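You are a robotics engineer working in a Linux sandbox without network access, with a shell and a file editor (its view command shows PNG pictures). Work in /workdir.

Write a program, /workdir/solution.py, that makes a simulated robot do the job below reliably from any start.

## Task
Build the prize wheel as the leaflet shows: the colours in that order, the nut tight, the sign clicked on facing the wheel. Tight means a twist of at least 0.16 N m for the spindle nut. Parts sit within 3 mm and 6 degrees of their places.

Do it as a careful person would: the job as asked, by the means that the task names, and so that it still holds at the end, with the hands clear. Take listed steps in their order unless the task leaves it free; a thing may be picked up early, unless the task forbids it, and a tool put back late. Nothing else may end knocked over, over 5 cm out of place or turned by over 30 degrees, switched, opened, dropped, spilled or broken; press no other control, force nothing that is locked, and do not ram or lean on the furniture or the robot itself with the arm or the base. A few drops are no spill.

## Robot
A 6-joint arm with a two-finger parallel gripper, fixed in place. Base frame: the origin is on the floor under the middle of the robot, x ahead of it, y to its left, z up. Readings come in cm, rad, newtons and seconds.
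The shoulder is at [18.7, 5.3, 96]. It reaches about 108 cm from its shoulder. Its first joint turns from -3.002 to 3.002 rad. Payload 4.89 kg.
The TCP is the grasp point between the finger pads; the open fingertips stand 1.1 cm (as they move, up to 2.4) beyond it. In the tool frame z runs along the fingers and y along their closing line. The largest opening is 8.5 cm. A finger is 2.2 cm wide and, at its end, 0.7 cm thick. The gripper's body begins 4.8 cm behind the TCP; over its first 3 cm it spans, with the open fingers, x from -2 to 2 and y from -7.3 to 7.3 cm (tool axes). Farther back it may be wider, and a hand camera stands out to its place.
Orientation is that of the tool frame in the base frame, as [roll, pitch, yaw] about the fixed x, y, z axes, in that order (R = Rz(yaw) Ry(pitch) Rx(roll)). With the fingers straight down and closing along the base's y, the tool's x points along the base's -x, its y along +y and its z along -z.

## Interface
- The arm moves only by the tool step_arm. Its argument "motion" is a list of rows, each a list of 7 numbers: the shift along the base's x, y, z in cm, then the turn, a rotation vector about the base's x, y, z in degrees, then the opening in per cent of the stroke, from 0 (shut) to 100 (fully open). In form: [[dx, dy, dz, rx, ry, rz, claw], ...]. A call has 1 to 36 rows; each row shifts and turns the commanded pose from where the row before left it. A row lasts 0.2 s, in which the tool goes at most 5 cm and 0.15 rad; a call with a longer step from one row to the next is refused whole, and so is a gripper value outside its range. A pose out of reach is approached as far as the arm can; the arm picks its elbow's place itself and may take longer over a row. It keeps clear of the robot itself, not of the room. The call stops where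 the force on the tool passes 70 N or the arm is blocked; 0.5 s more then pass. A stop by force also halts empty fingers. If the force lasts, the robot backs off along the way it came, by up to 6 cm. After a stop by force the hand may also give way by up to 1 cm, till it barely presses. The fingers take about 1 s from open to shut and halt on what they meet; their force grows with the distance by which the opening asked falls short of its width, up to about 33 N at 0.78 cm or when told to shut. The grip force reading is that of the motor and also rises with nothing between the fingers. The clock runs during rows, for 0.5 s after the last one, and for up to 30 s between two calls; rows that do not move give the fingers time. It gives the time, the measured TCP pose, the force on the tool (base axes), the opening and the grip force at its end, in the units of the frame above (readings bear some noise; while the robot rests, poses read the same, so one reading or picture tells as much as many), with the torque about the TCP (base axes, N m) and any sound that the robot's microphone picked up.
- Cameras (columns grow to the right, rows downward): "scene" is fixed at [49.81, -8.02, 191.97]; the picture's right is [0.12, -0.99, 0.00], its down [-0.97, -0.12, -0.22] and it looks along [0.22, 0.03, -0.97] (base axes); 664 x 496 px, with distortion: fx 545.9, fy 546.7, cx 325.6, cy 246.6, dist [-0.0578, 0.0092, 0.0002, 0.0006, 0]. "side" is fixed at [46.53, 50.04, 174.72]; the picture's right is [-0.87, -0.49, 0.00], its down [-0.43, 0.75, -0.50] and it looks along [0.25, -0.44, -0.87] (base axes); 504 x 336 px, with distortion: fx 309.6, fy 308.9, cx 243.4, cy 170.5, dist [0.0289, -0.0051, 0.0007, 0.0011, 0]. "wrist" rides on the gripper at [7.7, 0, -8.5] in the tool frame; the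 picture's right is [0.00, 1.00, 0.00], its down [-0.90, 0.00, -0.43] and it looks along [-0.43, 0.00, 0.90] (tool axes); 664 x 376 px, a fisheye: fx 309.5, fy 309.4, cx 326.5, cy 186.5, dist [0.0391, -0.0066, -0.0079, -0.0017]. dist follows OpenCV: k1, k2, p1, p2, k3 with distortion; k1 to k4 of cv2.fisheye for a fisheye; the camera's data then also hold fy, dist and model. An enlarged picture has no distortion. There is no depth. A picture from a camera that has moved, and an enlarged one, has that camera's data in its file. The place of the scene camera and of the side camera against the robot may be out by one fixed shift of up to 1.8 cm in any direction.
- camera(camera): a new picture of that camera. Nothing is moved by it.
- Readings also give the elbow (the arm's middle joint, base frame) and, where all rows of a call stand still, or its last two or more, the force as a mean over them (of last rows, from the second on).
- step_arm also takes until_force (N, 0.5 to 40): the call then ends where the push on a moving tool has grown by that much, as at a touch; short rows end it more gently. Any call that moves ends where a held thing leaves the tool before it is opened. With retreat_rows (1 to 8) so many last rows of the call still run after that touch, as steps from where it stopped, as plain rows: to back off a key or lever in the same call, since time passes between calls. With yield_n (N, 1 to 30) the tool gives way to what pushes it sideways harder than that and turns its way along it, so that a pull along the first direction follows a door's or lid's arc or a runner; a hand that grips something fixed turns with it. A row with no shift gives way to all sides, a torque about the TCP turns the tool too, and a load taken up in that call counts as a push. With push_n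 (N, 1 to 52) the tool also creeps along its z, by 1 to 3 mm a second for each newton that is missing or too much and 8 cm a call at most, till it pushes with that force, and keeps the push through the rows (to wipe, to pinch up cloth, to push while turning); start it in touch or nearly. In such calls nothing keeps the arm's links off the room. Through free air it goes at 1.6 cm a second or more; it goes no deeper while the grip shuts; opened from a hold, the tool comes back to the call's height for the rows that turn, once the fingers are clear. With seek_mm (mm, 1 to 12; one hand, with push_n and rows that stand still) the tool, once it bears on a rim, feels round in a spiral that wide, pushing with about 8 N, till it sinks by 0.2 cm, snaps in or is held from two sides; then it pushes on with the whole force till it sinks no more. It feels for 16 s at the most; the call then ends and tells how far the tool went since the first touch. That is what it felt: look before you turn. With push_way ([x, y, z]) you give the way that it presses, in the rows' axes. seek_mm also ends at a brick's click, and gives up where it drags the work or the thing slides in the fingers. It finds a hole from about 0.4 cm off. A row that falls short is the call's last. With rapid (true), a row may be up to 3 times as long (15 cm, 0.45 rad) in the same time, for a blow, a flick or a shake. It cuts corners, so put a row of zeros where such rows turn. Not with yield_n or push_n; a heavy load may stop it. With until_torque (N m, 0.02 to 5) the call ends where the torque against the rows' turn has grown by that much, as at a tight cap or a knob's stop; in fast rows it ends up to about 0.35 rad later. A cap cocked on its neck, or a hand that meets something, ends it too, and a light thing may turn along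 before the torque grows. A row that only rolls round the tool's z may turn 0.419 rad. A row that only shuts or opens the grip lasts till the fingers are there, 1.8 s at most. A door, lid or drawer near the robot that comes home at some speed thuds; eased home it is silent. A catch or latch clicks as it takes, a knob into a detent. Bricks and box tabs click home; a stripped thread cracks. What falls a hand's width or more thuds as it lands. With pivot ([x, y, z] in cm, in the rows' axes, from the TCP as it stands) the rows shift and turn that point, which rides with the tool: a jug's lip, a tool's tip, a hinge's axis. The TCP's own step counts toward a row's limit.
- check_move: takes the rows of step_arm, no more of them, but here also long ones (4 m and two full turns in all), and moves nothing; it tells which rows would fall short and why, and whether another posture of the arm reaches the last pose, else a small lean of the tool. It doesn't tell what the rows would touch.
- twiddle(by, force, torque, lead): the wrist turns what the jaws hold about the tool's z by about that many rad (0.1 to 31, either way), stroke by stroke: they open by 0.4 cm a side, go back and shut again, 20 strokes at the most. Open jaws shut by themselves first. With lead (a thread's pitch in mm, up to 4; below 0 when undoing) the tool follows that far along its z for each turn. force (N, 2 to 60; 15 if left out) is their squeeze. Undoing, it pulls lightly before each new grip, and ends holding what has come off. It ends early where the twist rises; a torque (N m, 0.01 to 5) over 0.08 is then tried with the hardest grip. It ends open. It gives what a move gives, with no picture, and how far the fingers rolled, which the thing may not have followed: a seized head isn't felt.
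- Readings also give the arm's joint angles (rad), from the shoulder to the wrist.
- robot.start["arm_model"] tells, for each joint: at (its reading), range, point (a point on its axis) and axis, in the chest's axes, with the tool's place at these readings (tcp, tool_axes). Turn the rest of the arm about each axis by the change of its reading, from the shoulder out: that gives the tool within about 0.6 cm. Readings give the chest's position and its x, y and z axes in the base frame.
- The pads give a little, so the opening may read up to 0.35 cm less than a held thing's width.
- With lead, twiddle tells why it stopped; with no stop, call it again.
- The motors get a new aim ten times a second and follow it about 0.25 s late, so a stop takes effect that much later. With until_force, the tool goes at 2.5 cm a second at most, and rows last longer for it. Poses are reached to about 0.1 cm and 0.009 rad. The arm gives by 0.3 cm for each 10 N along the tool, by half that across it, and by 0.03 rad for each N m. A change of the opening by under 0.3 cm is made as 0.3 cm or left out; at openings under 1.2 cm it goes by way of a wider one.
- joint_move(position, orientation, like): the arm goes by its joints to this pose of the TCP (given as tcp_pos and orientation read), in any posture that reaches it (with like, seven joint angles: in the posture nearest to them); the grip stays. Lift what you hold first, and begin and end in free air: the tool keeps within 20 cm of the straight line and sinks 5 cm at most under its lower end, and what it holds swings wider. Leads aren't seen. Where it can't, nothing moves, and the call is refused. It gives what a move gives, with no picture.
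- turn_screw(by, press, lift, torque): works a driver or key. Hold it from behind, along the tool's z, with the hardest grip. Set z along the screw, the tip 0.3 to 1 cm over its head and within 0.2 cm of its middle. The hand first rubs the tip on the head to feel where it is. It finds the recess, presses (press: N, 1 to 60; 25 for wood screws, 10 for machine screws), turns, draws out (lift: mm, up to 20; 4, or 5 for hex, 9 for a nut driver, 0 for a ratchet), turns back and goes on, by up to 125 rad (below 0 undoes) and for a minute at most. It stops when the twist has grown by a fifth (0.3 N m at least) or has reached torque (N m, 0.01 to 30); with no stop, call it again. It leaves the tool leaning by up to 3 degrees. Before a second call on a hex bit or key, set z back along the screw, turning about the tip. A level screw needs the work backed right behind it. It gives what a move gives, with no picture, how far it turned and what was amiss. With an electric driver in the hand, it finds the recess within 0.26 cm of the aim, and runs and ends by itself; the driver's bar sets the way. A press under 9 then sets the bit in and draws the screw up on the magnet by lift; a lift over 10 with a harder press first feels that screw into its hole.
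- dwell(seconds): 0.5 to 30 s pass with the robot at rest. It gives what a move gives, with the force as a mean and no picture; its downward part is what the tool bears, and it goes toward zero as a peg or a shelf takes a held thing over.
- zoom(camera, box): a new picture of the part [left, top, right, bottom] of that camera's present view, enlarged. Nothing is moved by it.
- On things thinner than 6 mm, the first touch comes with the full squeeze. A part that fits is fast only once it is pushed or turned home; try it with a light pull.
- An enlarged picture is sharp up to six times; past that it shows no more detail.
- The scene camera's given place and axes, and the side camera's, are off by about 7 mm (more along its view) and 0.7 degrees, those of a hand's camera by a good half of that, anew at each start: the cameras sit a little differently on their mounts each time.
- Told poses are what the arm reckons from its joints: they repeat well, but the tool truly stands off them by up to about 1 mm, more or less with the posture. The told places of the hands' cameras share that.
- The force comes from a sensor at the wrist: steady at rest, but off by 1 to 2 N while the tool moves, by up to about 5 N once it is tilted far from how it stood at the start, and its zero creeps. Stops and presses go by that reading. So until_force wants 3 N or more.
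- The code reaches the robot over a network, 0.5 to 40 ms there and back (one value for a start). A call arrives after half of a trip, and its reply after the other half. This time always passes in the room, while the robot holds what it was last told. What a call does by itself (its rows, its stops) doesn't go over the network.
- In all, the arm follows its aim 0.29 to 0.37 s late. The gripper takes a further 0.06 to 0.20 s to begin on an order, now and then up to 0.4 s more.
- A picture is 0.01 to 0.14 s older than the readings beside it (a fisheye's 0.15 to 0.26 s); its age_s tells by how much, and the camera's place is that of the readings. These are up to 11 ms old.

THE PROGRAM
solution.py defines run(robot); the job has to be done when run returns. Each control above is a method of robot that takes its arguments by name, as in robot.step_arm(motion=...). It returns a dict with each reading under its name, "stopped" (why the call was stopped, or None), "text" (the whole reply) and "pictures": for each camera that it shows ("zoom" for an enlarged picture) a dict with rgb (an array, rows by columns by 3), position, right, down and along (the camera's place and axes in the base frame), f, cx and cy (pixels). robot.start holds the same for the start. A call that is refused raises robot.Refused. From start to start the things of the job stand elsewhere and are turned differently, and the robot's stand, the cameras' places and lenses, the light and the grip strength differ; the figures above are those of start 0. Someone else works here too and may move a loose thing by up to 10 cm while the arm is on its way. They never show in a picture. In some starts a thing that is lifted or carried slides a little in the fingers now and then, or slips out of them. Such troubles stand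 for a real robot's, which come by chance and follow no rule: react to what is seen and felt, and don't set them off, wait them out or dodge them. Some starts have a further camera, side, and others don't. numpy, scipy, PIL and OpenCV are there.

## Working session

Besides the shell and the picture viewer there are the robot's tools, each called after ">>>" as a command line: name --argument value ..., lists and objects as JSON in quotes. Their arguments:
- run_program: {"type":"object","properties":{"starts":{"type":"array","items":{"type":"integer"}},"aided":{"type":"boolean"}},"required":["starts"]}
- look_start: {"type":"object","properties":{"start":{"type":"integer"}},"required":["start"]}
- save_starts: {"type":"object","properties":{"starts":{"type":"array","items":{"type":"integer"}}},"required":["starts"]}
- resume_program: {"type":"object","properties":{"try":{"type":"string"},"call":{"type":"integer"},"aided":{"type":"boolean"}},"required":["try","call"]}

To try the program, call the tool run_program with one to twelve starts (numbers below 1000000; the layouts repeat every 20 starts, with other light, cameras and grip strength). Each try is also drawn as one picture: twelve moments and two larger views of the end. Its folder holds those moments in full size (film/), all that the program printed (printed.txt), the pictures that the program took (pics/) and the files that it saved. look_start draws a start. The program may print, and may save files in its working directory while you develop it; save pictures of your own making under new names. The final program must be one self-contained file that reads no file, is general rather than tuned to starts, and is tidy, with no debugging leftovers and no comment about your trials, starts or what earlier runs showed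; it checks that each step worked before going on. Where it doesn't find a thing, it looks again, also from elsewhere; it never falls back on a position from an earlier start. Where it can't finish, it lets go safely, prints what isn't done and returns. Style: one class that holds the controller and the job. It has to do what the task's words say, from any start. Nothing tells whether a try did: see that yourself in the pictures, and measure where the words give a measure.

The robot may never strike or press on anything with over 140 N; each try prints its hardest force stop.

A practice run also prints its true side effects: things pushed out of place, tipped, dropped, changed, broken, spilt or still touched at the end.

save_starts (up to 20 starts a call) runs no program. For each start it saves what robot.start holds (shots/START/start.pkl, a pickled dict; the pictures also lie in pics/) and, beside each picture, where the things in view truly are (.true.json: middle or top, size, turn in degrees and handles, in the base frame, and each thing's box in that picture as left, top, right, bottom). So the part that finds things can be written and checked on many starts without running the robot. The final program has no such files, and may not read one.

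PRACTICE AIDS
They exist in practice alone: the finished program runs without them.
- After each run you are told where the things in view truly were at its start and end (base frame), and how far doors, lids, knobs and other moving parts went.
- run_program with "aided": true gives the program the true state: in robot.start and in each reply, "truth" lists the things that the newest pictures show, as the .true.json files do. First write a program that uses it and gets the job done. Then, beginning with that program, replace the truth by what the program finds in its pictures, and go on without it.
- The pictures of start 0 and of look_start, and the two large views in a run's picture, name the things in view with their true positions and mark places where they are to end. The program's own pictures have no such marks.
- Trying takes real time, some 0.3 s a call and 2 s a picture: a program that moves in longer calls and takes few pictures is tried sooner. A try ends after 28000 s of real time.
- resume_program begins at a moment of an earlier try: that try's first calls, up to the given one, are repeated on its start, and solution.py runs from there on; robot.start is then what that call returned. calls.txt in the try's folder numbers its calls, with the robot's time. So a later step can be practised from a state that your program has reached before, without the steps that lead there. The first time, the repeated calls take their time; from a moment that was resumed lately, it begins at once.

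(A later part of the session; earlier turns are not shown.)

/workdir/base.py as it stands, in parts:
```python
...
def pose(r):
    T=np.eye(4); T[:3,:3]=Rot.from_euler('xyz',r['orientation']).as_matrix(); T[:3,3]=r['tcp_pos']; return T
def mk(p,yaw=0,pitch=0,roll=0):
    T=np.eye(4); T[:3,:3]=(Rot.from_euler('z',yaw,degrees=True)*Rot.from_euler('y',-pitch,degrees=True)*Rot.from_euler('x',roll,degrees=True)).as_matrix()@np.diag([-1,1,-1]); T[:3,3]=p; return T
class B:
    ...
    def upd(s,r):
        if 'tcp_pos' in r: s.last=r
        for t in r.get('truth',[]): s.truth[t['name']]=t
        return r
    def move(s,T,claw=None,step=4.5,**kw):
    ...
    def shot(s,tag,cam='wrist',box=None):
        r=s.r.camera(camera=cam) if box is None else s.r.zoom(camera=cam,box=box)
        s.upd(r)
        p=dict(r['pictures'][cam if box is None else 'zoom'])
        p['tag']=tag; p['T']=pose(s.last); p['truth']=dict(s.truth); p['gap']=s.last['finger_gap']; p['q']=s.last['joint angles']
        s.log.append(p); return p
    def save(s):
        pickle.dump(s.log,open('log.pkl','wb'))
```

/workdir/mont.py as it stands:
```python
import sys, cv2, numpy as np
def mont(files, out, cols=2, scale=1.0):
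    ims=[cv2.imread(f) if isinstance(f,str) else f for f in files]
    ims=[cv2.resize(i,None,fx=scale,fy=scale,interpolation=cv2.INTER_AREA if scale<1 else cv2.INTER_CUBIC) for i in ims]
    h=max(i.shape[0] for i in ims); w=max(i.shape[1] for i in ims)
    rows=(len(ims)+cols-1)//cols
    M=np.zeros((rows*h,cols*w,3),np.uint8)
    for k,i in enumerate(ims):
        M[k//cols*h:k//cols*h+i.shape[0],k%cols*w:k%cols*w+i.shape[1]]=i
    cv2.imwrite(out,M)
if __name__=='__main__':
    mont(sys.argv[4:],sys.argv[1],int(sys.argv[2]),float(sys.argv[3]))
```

>>> run_program --starts '[0]' --aided true

```text
start 0: the program ran to its end; ended at 44 s after 33 calls; force stops 0; side effects: none; picture: runs/003_start0/film.png
truly, at the start (base frame, cm): prize wheel foot middle [79.9, -1.4, 78.9], turned -88.0 degrees; bearing collar middle [59.4, 31.1, 76.3], turned -130.0 degrees; spinning wheel middle [78.3, 24.7, 77.4], turned -90.0 degrees; red prize wedge middle [75.0, -41.0, 77.3], turned -96.0 degrees; white prize wedge middle [86.4, -23.0, 77.1], turned -59.0 degrees; blue prize wedge middle [65.2, -36.2, 77.3], turned -90.0 degrees; yellow prize wedge middle [85.2, -44.1, 77.3], turned -90.0 degrees; green prize wedge middle [72.0, -54.7, 76.4], turned -111.0 degrees; pink prize wedge middle [85.2, -36.2, 77.3], turned -90.0 degrees; black prize wedge middle [75.1, -24.5, 77.3], turned -148.0 degrees; orange prize wedge middle [65.2, -28.3, 77.3], turned -90.0 degrees; hub cover middle [75.4, 47.1, 76.0], turned 43.0 degrees; pointer post middle [67.0, 16.4, 80.2], turned -90.0 degrees; pointer arrow middle [68.7, -15.5, 75.6], turned 98.0 degrees; spindle nut middle [61.1, 4.3, 75.7], turned -71.0 degrees; prize wheel sign middle [99.3, 35.2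, 76.0], turned 123.0 degrees
truly, at the end (base frame, cm): prize wheel foot middle [79.9, -1.4, 78.9], turned -88.0 degrees; bearing collar middle [59.4, 31.1, 76.3], turned -130.0 degrees; spinning wheel middle [78.3, 24.7, 77.4], turned -90.0 degrees; red prize wedge middle [75.0, -41.0, 77.3], turned -96.0 degrees; white prize wedge middle [86.4, -23.0, 77.1], turned -59.0 degrees; blue prize wedge middle [65.2, -36.2, 77.3], turned -90.0 degrees; yellow prize wedge middle [85.2, -44.1, 77.3], turned -90.0 degrees; green prize wedge middle [72.0, -54.7, 76.4], turned -111.0 degrees; pink prize wedge middle [85.2, -36.2, 77.3], turned -90.0 degrees; black prize wedge middle [75.1, -24.5, 77.3], turned -148.0 degrees; orange prize wedge middle [65.2, -28.3, 77.3], turned -90.0 degrees; hub cover middle [75.4, 47.1, 76.0], turned 43.0 degrees; pointer post middle [67.0, 16.4, 80.2], turned -90.0 degrees; pointer arrow middle [68.7, -15.5, 75.6], turned 98.0 degrees; spindle nut middle [61.1, 4.3, 75.7], turned -71.0 degrees; prize wheel sign middle [99.3, 35.2, 76.0], turned 123.0 degrees
, 'foot_top_z': [75.9, 84.5]}, {'name': 'pointer arrow', 'centre': [68.7, -15.5, 75.6], 'size': [2.5, 6.4, 1.2], 'yaw': 98.0, 'tilt': 0, 'foot_top_z': [75.0, 76.2]}, {'name': 'spindle nut', 'centre': [61.1, 4.3, 75.7], 'size': [2.8, 2.8, 1.5], 'yaw': -71.0, 'tilt': 0, 'foot_top_z': [75.0, 76.5]}, {'name': 'prize wheel sign', 'centre': [99.3, 35.2, 76.0], 'size': [7.0, 2.5, 6.0], 'yaw': 123.0, 'tilt': 103, 'foot_top_z': [74.1, 77.8]}], 'pictures': {}}
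STOP stopped in row 18: the force on the tool changed by as much as was asked; the commanded pose now lies on the row's line, as far along as the tool got
100 8.51 [62.07, -5.06, 76.07] [-0.2, -0.5, 0.6] 0.3 12.9
STOP stopped in row 14: the force on the tool changed by as much as was asked; the commanded pose now lies on the row's line, as far along as the tool got
80 6.84 [61.96, -4.99, 76.67] [-0.1, -1.0, 0.3] 0.1 18.4
STOP stopped in row 12: the force on the tool changed by as much as was asked; the commanded pose now lies on the row's line, as far along as the tool got
60 5.13 [62.0, -5.01, 77.04] [0.3, -0.1, -0.2] 0.0 23.5
STOP stopped in row 12: the force on the tool changed by as much as was asked; the commanded pose now lies on the row's line, as far along as the tool got
40 3.46 [62.02, -5.02, 77.29] [0.9, -0.1, 0.3] 0.1 28.5
STOP stopped in row 11: the force on the tool changed by as much as was asked; the commanded pose now lies on the row's line, as far along as the tool got
25 2.13 [62.0, -5.01, 77.39] [1.0, -0.1, 0.5] 0.1 33.5
STOP stopped in row 10: the force on the tool changed by as much as was asked; the commanded pose now lies on the row's line, as far along as the tool got
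12 1.03 [62.0, -5.01, 77.42] [-0.4, -0.4, 0.3] 0.1 38.3
STOP stopped in row 11: the force on the tool changed by as much as was asked; the commanded pose now lies on the row's line, as far along as the tool got
0 0.0 [62.0, -4.99, 77.36] [-0.2, -0.3, 0.0] 24.2 43.0
clock: 43.0
tcp_pos: [62.0, -4.99, 77.36]
orientation: [-3.142, 0.0, -3.142]
ft_force: [-0.2, -0.3, 0.0]
torque: [0.01, -0.04, 0.0]
finger_gap: 0.0
finger_force: 24.2
joint angles: [-0.33, 0.518, 0.0, 1.981, 2.499, 1.571, -0.33]
elbow: [26.11, -6.1, 132.88]
joints allow a turn about the tool's z of: [3.316, -2.618]
chest position: [-0.0, -0.0, 95.98]
chest axes: [[1.0, 0.0, 0.0], [0.0, 1.0, 0.0], [0.0, 0.0, 1.0]]
stopped in row 11: the force on the tool changed by as much as was asked; the commanded pose now lies on the row's line, as far along as the tool got
```

```bash
cd /workdir; sed -E "s/'truth': \[.*\]\}\]//" runs/003_start0/printed.txt | cut -c1-900 | head -60; ls runs/003_start0/pics; head -5 runs/003_start0/calls.txt | cut -c1-250; python3 mont.py v/a.png 3 0.9 runs/003_start0/pics/*_zoom.png runs/003_start0/pics/0[0-9][1-9]_wrist.png
```

```text
1.3687429428100586 clock: 2.7
tcp_pos: [60.01, -9.91, 95.05]
orientation: [-3.14, -0.001, -3.142]
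ft_force: [-0.1, -1.1, -1.1]
torque: [0.14, 0.0, -0.01]
finger_gap: 8.51
finger_force: 0.1
joint angles: [-0.428, 0.204, 0.0, 1.854, 2.058, 1.573, -0.428]
elbow: [14.2, -2.9, 137.6]
joints allow a turn about the tool's z of: [3.491, -2.618]
chest position: [-0.0, -0.0, 95.98]
chest axes: [[1.0, 0.0001, 0.0], [-0.0001, 1.0, 0.0], [0.0, 0.0, 1.0]] ['stopped', 'text', 'clock', 'tcp_pos', 'orientation', 'ft_force', 'torque', 'finger_gap', 'finger_force', 'joint angles', 'elbow', "joints allow a turn about the tool's z of", 'chest position', 'chest axes', 'truth', 'pictures'] []
0.9856259822845459 [72.08, -1.39, 89.99] [-3.142, -0.001, -3.142]
1.5801055431365967 taken ['stopped', 'text', 'taken', 'truth', 'pictures'] {'position': array([64.43, -1.4 , 98.36]), 'right': array([ 0.0014,  1.    , -0.0016]), 'down': array([ 9.041e-01, -5.000e-04,  4.274e-01]), 'along': array([ 0.4274, -0.002 , -0.9041]), 'f': 309.5, 'cx': 326.5, 'cy': 186.5, 'fy': 309.4, 'dist': array([ 0.0391, -0.0066, -0.0079, -0.0017]), 'model': 'fisheye', 'age_s': 0.215}
0.9936351776123047 2.83 times; it has an f, cx and cy of its own {'position': array([64.43, -1.41, 98.36]), 'right': array([ 0.0014,  1.    , -0.0015]), 'down': array([ 9.041e-01, -6.000e-04,  4.275e-01]), 'along': array([ 0.4275, -0.002 , -0.9041]), 'f': 877.3, 'cx': 320.5, 'cy': 344.4, 'age_s': 0.202, 'rgb': (664, 664, 3)}
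1.1025314331054688 1.47 times; it has an f, cx and cy of its own {'position': array([64.43, -1.41, 98.35]), 'right': array([ 0.0014,  1.    , -0.0014]), 'down': array([ 9.040e-01, -6.000e-04,  4.276e-01]), 'along': array([ 0.4276, -0.0019, -0.904 ]), 'f': 454.5, 'cx': 794.6, 'cy': 460.1, 'age_s': 0.198, 'rgb': (664, 664, 3)}
1.0970993041992188 0.50 times; it has an f, cx and cy of its own {'position': array([64.43, -1.42, 98.35]), 'right': array([ 0.0014,  1.    , -0.0013]), 'down': array([ 9.039e-01, -7.000e-04,  4.278e-01]), 'along': array([ 0.4278, -0.0018, -0.9039]), 'f': 154.8, 'cx': 331.8, 'cy': 331.8, 'age_s': 0.195, 'rgb': (664, 664, 3)}
0.5362937450408936 clock: 5.4
tcp_pos: [72.08, -1.44, 90.0]
orientation: [-3.142, 0.0, -3.142]
ft_force: [-0.7, 0.2, -0.1]
mean force: [-0.56, 0.15, -0.13]
torque: [-0.04, -0.08, -0.01]
finger_gap: 8.51
finger_force: 0.1
joint angles: [-0.225, 0.503, 0.0, 1.576, 2.079, 1.571, -0.227]
elbow: [26.1, -3.9, 133.31]
chest position: [-0.0, -0.0, 95.98]
chest axes: [[1.0, 0.0, 0.0], [0.0, 1.0, 0.0], [0.0, 0.0, 1.0]]
0.5322229862213135 {'stopped': None, 'text': 'would fall short: row 1 (row 1: joint 3 at its end (1 is at the shoulder); short by 9.5 cm and 0.0 rad; no clear posture reaches the last pose from here)', 'would fall short': 'row 1 (row 1: joint 3 at its end (1 is at the shoulder); short by 9.5 cm and 0.0 rad; no clear posture reaches the last pose from here)', , 'pictures': {}}
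0.11014318466186523 {'stopped': None, 'text': 'every row is in reach', 'every row is in reach': '', , 'pictures': {}}
STOP stopped in row 18: the force on the tool changed by as much as was asked; the commanded pose now lies on the row's line, as far along as the tool got
100 8.51 [62.07, -5.06, 76.07] [-0.2, -0.5, 0.6] 0.3 12.9
STOP stopped in row 14: the force on the tool changed by as much as was asked; the commanded pose now lies on the row's line, as far along as the tool got
80 6.84 [61.96, -4.99, 76.67] [-0.1, -1.0, 0.3] 0.1 18.4
STOP stopped in row 12: the force on the tool changed by as much as was asked; the commanded pose now lies on the row's line, as far along as the tool got
60 5.13 [62.0, -5.01, 77.04] [0.3, -0.1, -0.2] 0.0 23.5
STOP stopped in row 12: the force on the tool changed by as much as was asked; the commanded pose now lies on the row's line, as far along as the tool got
40 3.46 [62.02, -5.02, 77.29] [0.9, -0.1, 0.3] 0.1 28.5
STOP stopped in row 11: the force on the tool changed by as much as was asked; the commanded pose now lies on the row's line, as far along as the tool got
25 2.13 [62.0, -5.01, 77.39] [1.0, -0.1, 0.5] 0.1 33.5
STOP stopped in row 10: the force on the tool changed by as much as was asked; the commanded pose now lies on the row's line, as far along as the tool got
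12 1.03 [62.0, -5.01, 77.42] [-0.4, -0.4, 0.3] 0.1 38.3
STOP stopped in row 11: the force on the tool changed by as much as was asked; the commanded pose now lies on the row's line, as far along as the tool got
0 0.0 [62.0, -4.99, 77.36] [-0.2, -0.3, 0.0] 24.2 43.0
clock: 43.0
tcp_pos: [62.0, -4.99, 77.36]
orientation: [-3.142, 0.0, -3.142]
ft_force: [-0.2, -0.3, 0.0]
torque: [0.01, -0.04, 0.0]
finger_gap: 0.0
finger_force: 24.2
joint angles: [-0.33, 0.518, 0.0, 1.981, 2.499, 1.571, -0.33]
elbow: [26.11, -6.1, 132.88]
joints allow a turn about the tool's z of: [3.316, -2.618]
chest position: [-0.0, -0.0, 95.98]
chest axes: [[1.0, 0.0, 0.0], [0.0, 1.0, 0.0], [0.0, 0.0, 1.0]]
stopped in row 11: the force on the tool changed by as much as was asked; the commanded pose now lies on the row's line, as far along as the tool got
000_scene.json
000_scene.png
000_side.json
000_side.png
000_wrist.json
000_wrist.png
003_wrist.json
003_wrist.png
004_zoom.json
004_zoom.png
005_zoom.json
005_zoom.png
006_zoom.json
006_zoom.png
040_wrist.json
040_wrist.png
1 2.7 s step_arm
2 4.3 s step_arm
3 4.3 s camera
4 4.3 s zoom
5 4.4 s zoom
```

View /workdir/v/a.png

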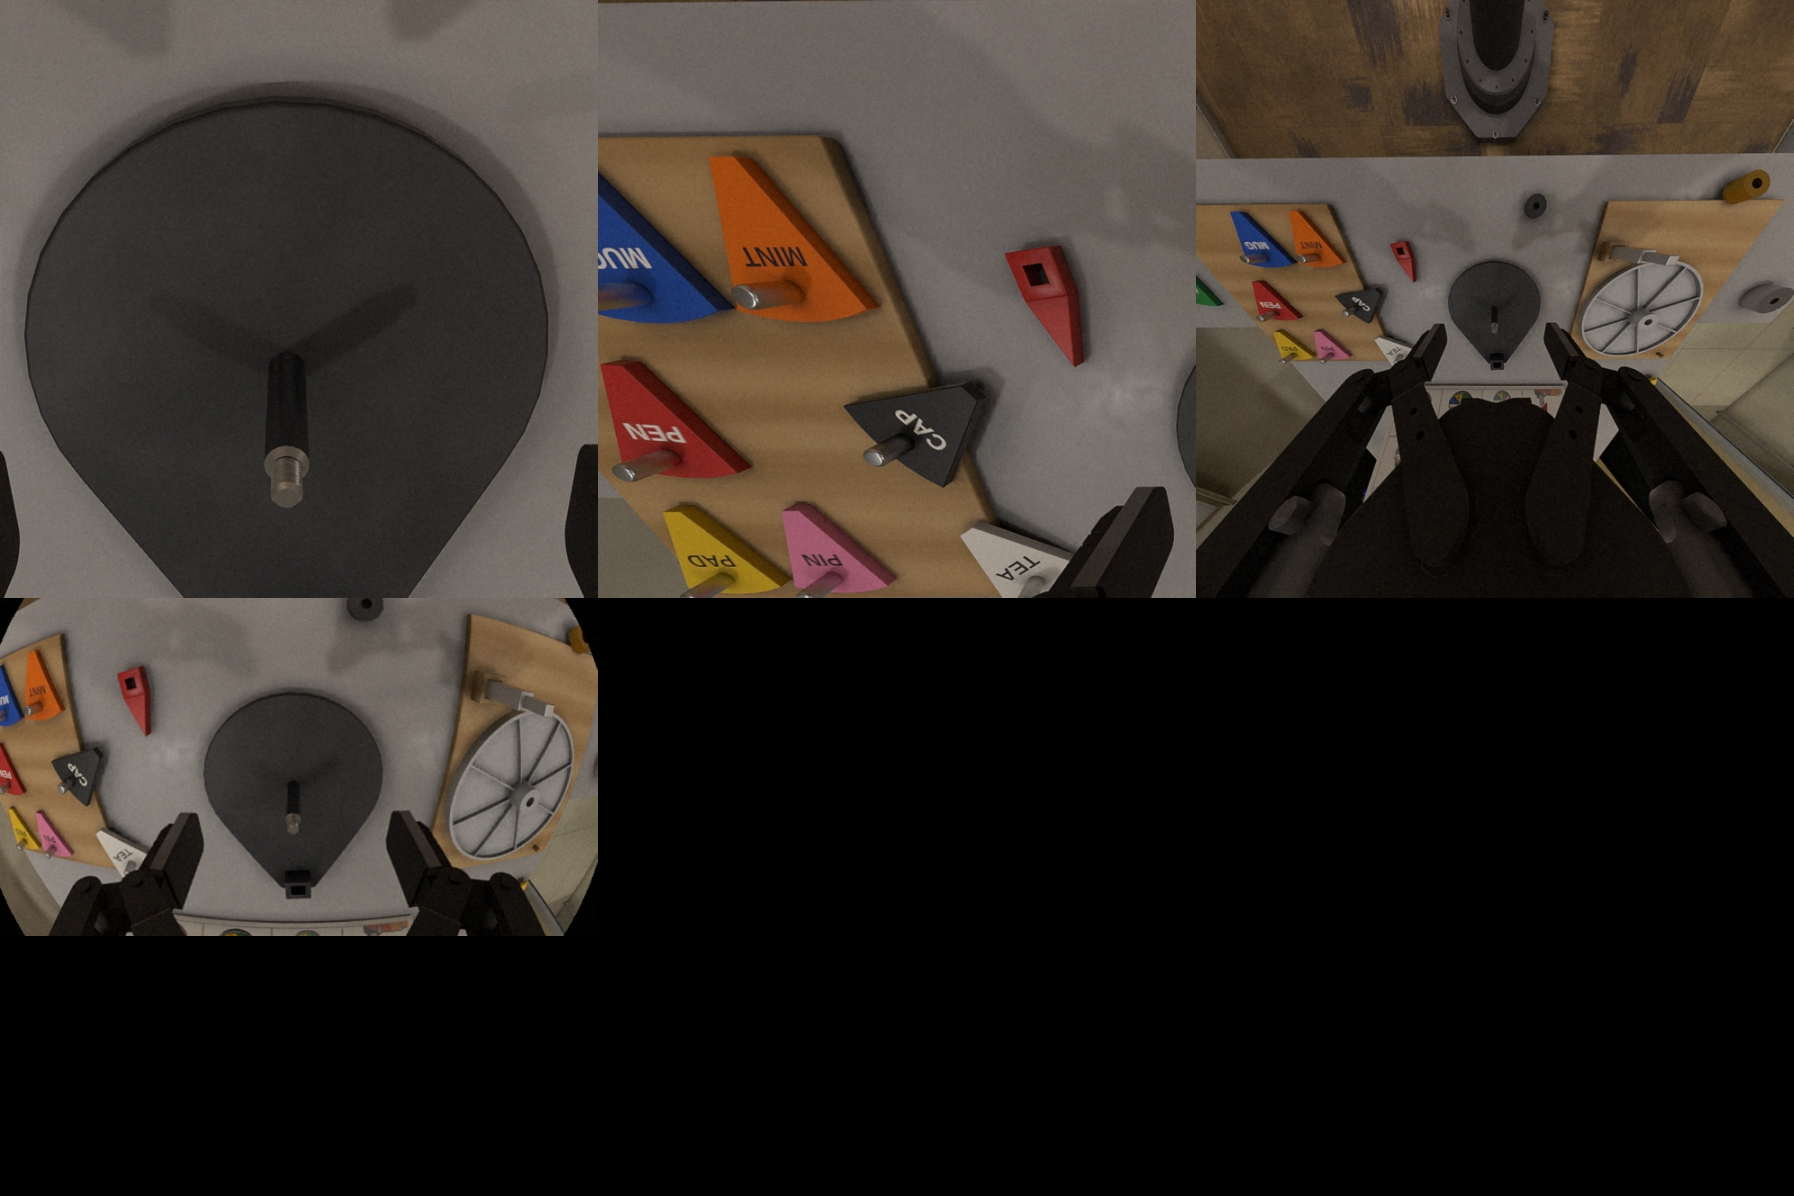

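```bash
cd /workdir; cat >> base.py <<'E'
CAM=np.eye(4); CAM[:3,0]=[0,1,0]; CAM[:3,1]=[-0.9035,0,-0.4285]; CAM[:3,2]=[-0.4285,0,0.9035]; CAM[:3,3]=[7.65,0,-8.4]
def fish(pc,c):
    r=np.hypot(pc[:,0],pc[:,1]); th=np.arctan2(r,pc[:,2]); k=c['dist']
    d=th*(1+k[0]*th**2+k[1]*th**4+k[2]*th**6+k[3]*th**8)/np.maximum(r,1e-9)
    return np.c_[c['cx']+c['f']*d*pc[:,0],c['cy']+c['fy']*d*pc[:,1]]
def lookpose(p,yaw,pitch,dist,off=0):
    T=mk([0,0,0],yaw,pitch); C=T@CAM
    d=C[:3,2]*np.cos(np.radians(off))-C[:3,1]*np.sin(np.radians(off))
    T[:3,3]=np.array(p)-dist*d-C[:3,3]; return T
def zoomat(b,tag,p,rad):
    C=pose(b.last)@CAM; pc=(np.array(p)-C[:3,3])@C[:3,:3]
    c=b.r.start['pictures']['wrist']; u=fish(pc[None],c)[0]; h=max(rad/np.linalg.norm(pc)*c['f'],40)
    box=[max(0,int(u[0]-h)),max(0,int(u[1]-h)),min(664,int(u[0]+h)),min(376,int(u[1]+h))]
    return b.shot(tag,'wrist',box)
E
cat base.py > solution.py; cat >> solution.py <<'E'
def run(robot):
    b=B(robot)
    T0=dict(b.truth)
    jobs=[('prize wheel foot',12,26,0),('spinning wheel',11,24,0),('bearing collar',2.6,17,0),('hub cover',3.6,17,0),('spindle nut',2.4,17,0),('pointer post',5.5,21,0),('pointer arrow',4.2,17,0),('prize wheel sign',5,20,0),('black prize wedge',5,18,0)]
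    for n,rad,dist,_ in jobs:
        c=np.array(T0[n]['centre'])
        for yaw,pitch in ((0,-25),(0,30),(-70,25),(70,25)):
            T=lookpose(c,yaw,pitch,dist+(4 if pitch>0 else 0),12)
            T[2,3]=max(T[2,3],88)
            b.move(T); r=b.upd(robot.dwell(seconds=0.7))
            print(n,yaw,pitch,np.round(T[:3,3]-r['tcp_pos'],2))
            zoomat(b,n,c,rad)
    b.save()
E
```

```text
(no output)
```

>>> run_program --starts '[2]' --aided true

```text
start 2: the program ran to its end; ended at 153 s after 108 calls; force stops 0; side effects: none; picture: runs/004_start2/film.png
truly, at the start (base frame, cm): prize wheel foot middle [70.0, 0.1, 78.9], turned -79.0 degrees; bearing collar middle [52.4, 13.3, 75.8], turned 0.0 degrees; spinning wheel middle [68.3, 29.7, 77.4], turned -90.0 degrees; red prize wedge middle [63.1, -29.9, 77.3], turned -90.0 degrees; white prize wedge middle [74.6, -17.7, 77.3], turned -11.0 degrees; blue prize wedge middle [51.2, -36.0, 77.3], turned 93.0 degrees; yellow prize wedge middle [81.6, -39.6, 76.7], turned 6.0 degrees; green prize wedge middle [63.2, -37.8, 77.3], turned -90.0 degrees; pink prize wedge middle [73.1, -29.8, 77.3], turned -90.0 degrees; black prize wedge middle [50.4, -6.4, 76.4], turned -131.0 degrees; orange prize wedge middle [52.9, -19.1, 77.3], turned 101.0 degrees; hub cover middle [52.1, 5.6, 76.0], turned 17.0 degrees; pointer post middle [57.0, 21.4, 80.2], turned -90.0 degrees; pointer arrow middle [62.9, -48.5, 75.6], turned 79.0 degrees; spindle nut middle [62.0, 52.5, 75.7], turned -46.0 degrees; prize wheel sign middle [78.7, 39.5, 78.9], turned -90.0 degrees
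truly, at the end (base frame, cm): prize wheel foot middle [70.0, 0.1, 78.9], turned -79.0 degrees; bearing collar middle [52.4, 13.3, 75.8], turned 0.0 degrees; spinning wheel middle [68.3, 29.7, 77.4], turned -90.0 degrees; red prize wedge middle [63.1, -29.9, 77.3], turned -90.0 degrees; white prize wedge middle [74.6, -17.7, 77.3], turned -11.0 degrees; blue prize wedge middle [51.2, -36.0, 77.3], turned 93.0 degrees; yellow prize wedge middle [81.6, -39.6, 76.7], turned 6.0 degrees; green prize wedge middle [63.2, -37.8, 77.3], turned -90.0 degrees; pink prize wedge middle [73.1, -29.8, 77.3], turned -90.0 degrees; black prize wedge middle [50.4, -6.4, 76.4], turned -131.0 degrees; orange prize wedge middle [52.9, -19.1, 77.3], turned 101.0 degrees; hub cover middle [52.1, 5.6, 76.0], turned 17.0 degrees; pointer post middle [57.0, 21.4, 80.2], turned -90.0 degrees; pointer arrow middle [62.9, -48.5, 75.6], turned 79.0 degrees; spindle nut middle [62.0, 52.5, 75.7], turned -46.0 degrees; prize wheel sign middle [78.7, 39.5, 78.9], turned -90.0 degrees
prize wheel foot 0 -25 [0.07 0.03 0.03]
prize wheel foot 0 30 [-0.01  0.05 -0.02]
prize wheel foot -70 25 [ 0.03 -0.04 -0.01]
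prize wheel foot 70 25 [-0.07 -0.07 -0.  ]
spinning wheel 0 -25 [-0.04  0.    0.07]
spinning wheel 0 30 [ 0.06  0.   -0.02]
spinning wheel -70 25 [ 0.03  0.02 -0.02]
spinning wheel 70 25 [-0.02  0.02 -0.02]
bearing collar 0 -25 [-0.08 -0.06  0.12]
bearing collar 0 30 [ 0.05  0.04 -0.07]
bearing collar -70 25 [0.04 0.01 0.  ]
bearing collar 70 25 [-0.01  0.12  0.05]
hub cover 0 -25 [-0.02 -0.03  0.08]
hub cover 0 30 [-0.01  0.01 -0.05]
hub cover -70 25 [ 0.08 -0.09  0.03]
hub cover 70 25 [ 0.08 -0.02  0.01]
spindle nut 0 -25 [ 0.01 -0.06  0.1 ]
spindle nut 0 30 [0.03 0.08 0.  ]
spindle nut -70 25 [-0.04 -0.05 -0.01]
spindle nut 70 25 [-0.06 -0.03  0.02]
pointer post 0 -25 [ 0.05 -0.01 -0.05]
pointer post 0 30 [-0.02  0.01 -0.03]
pointer post -70 25 [ 0.05 -0.02  0.04]
pointer post 70 25 [ 0.06 -0.01 -0.02]
pointer arrow 0 -25 [-0.1   0.09  0.12]
pointer arrow 0 30 [-0.02  0.07  0.  ]
pointer arrow -70 25 [ 0.05  0.04 -0.02]
pointer arrow 70 25 [ 0.03 -0.1  -0.02]
prize wheel sign 0 -25 [ 2.94 10.77  0.04]
prize wheel sign 0 30 [ 0.01  0.01 -0.08]
prize wheel sign -70 25 [-0.    0.04  0.02]
prize wheel sign 70 25 [-0.01  0.02  0.02]
black prize wedge 0 -25 [ 0.06 -0.07 -0.03]
black prize wedge 0 30 [-0.06 -0.02  0.  ]
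black prize wedge -70 25 [ 0.03 -0.01 -0.06]
black prize wedge 70 25 [ 0.   -0.07 -0.1 ]
```

```bash
cd /workdir; ls runs/004_start2; python3 - <<'E'
import pickle,cv2
from mont import mont
L=pickle.load(open('runs/004_start2/log.pkl','rb'))
ims=[p['rgb'][:,:,::-1].copy() for p in L]
mont(ims[:16],'v/a.png',4,0.66); mont(ims[16:],'v/b.png',4,0.6)
E
```

```text
calls.txt
film
film.png
log.pkl
pics
printed.txt
solution.py
```

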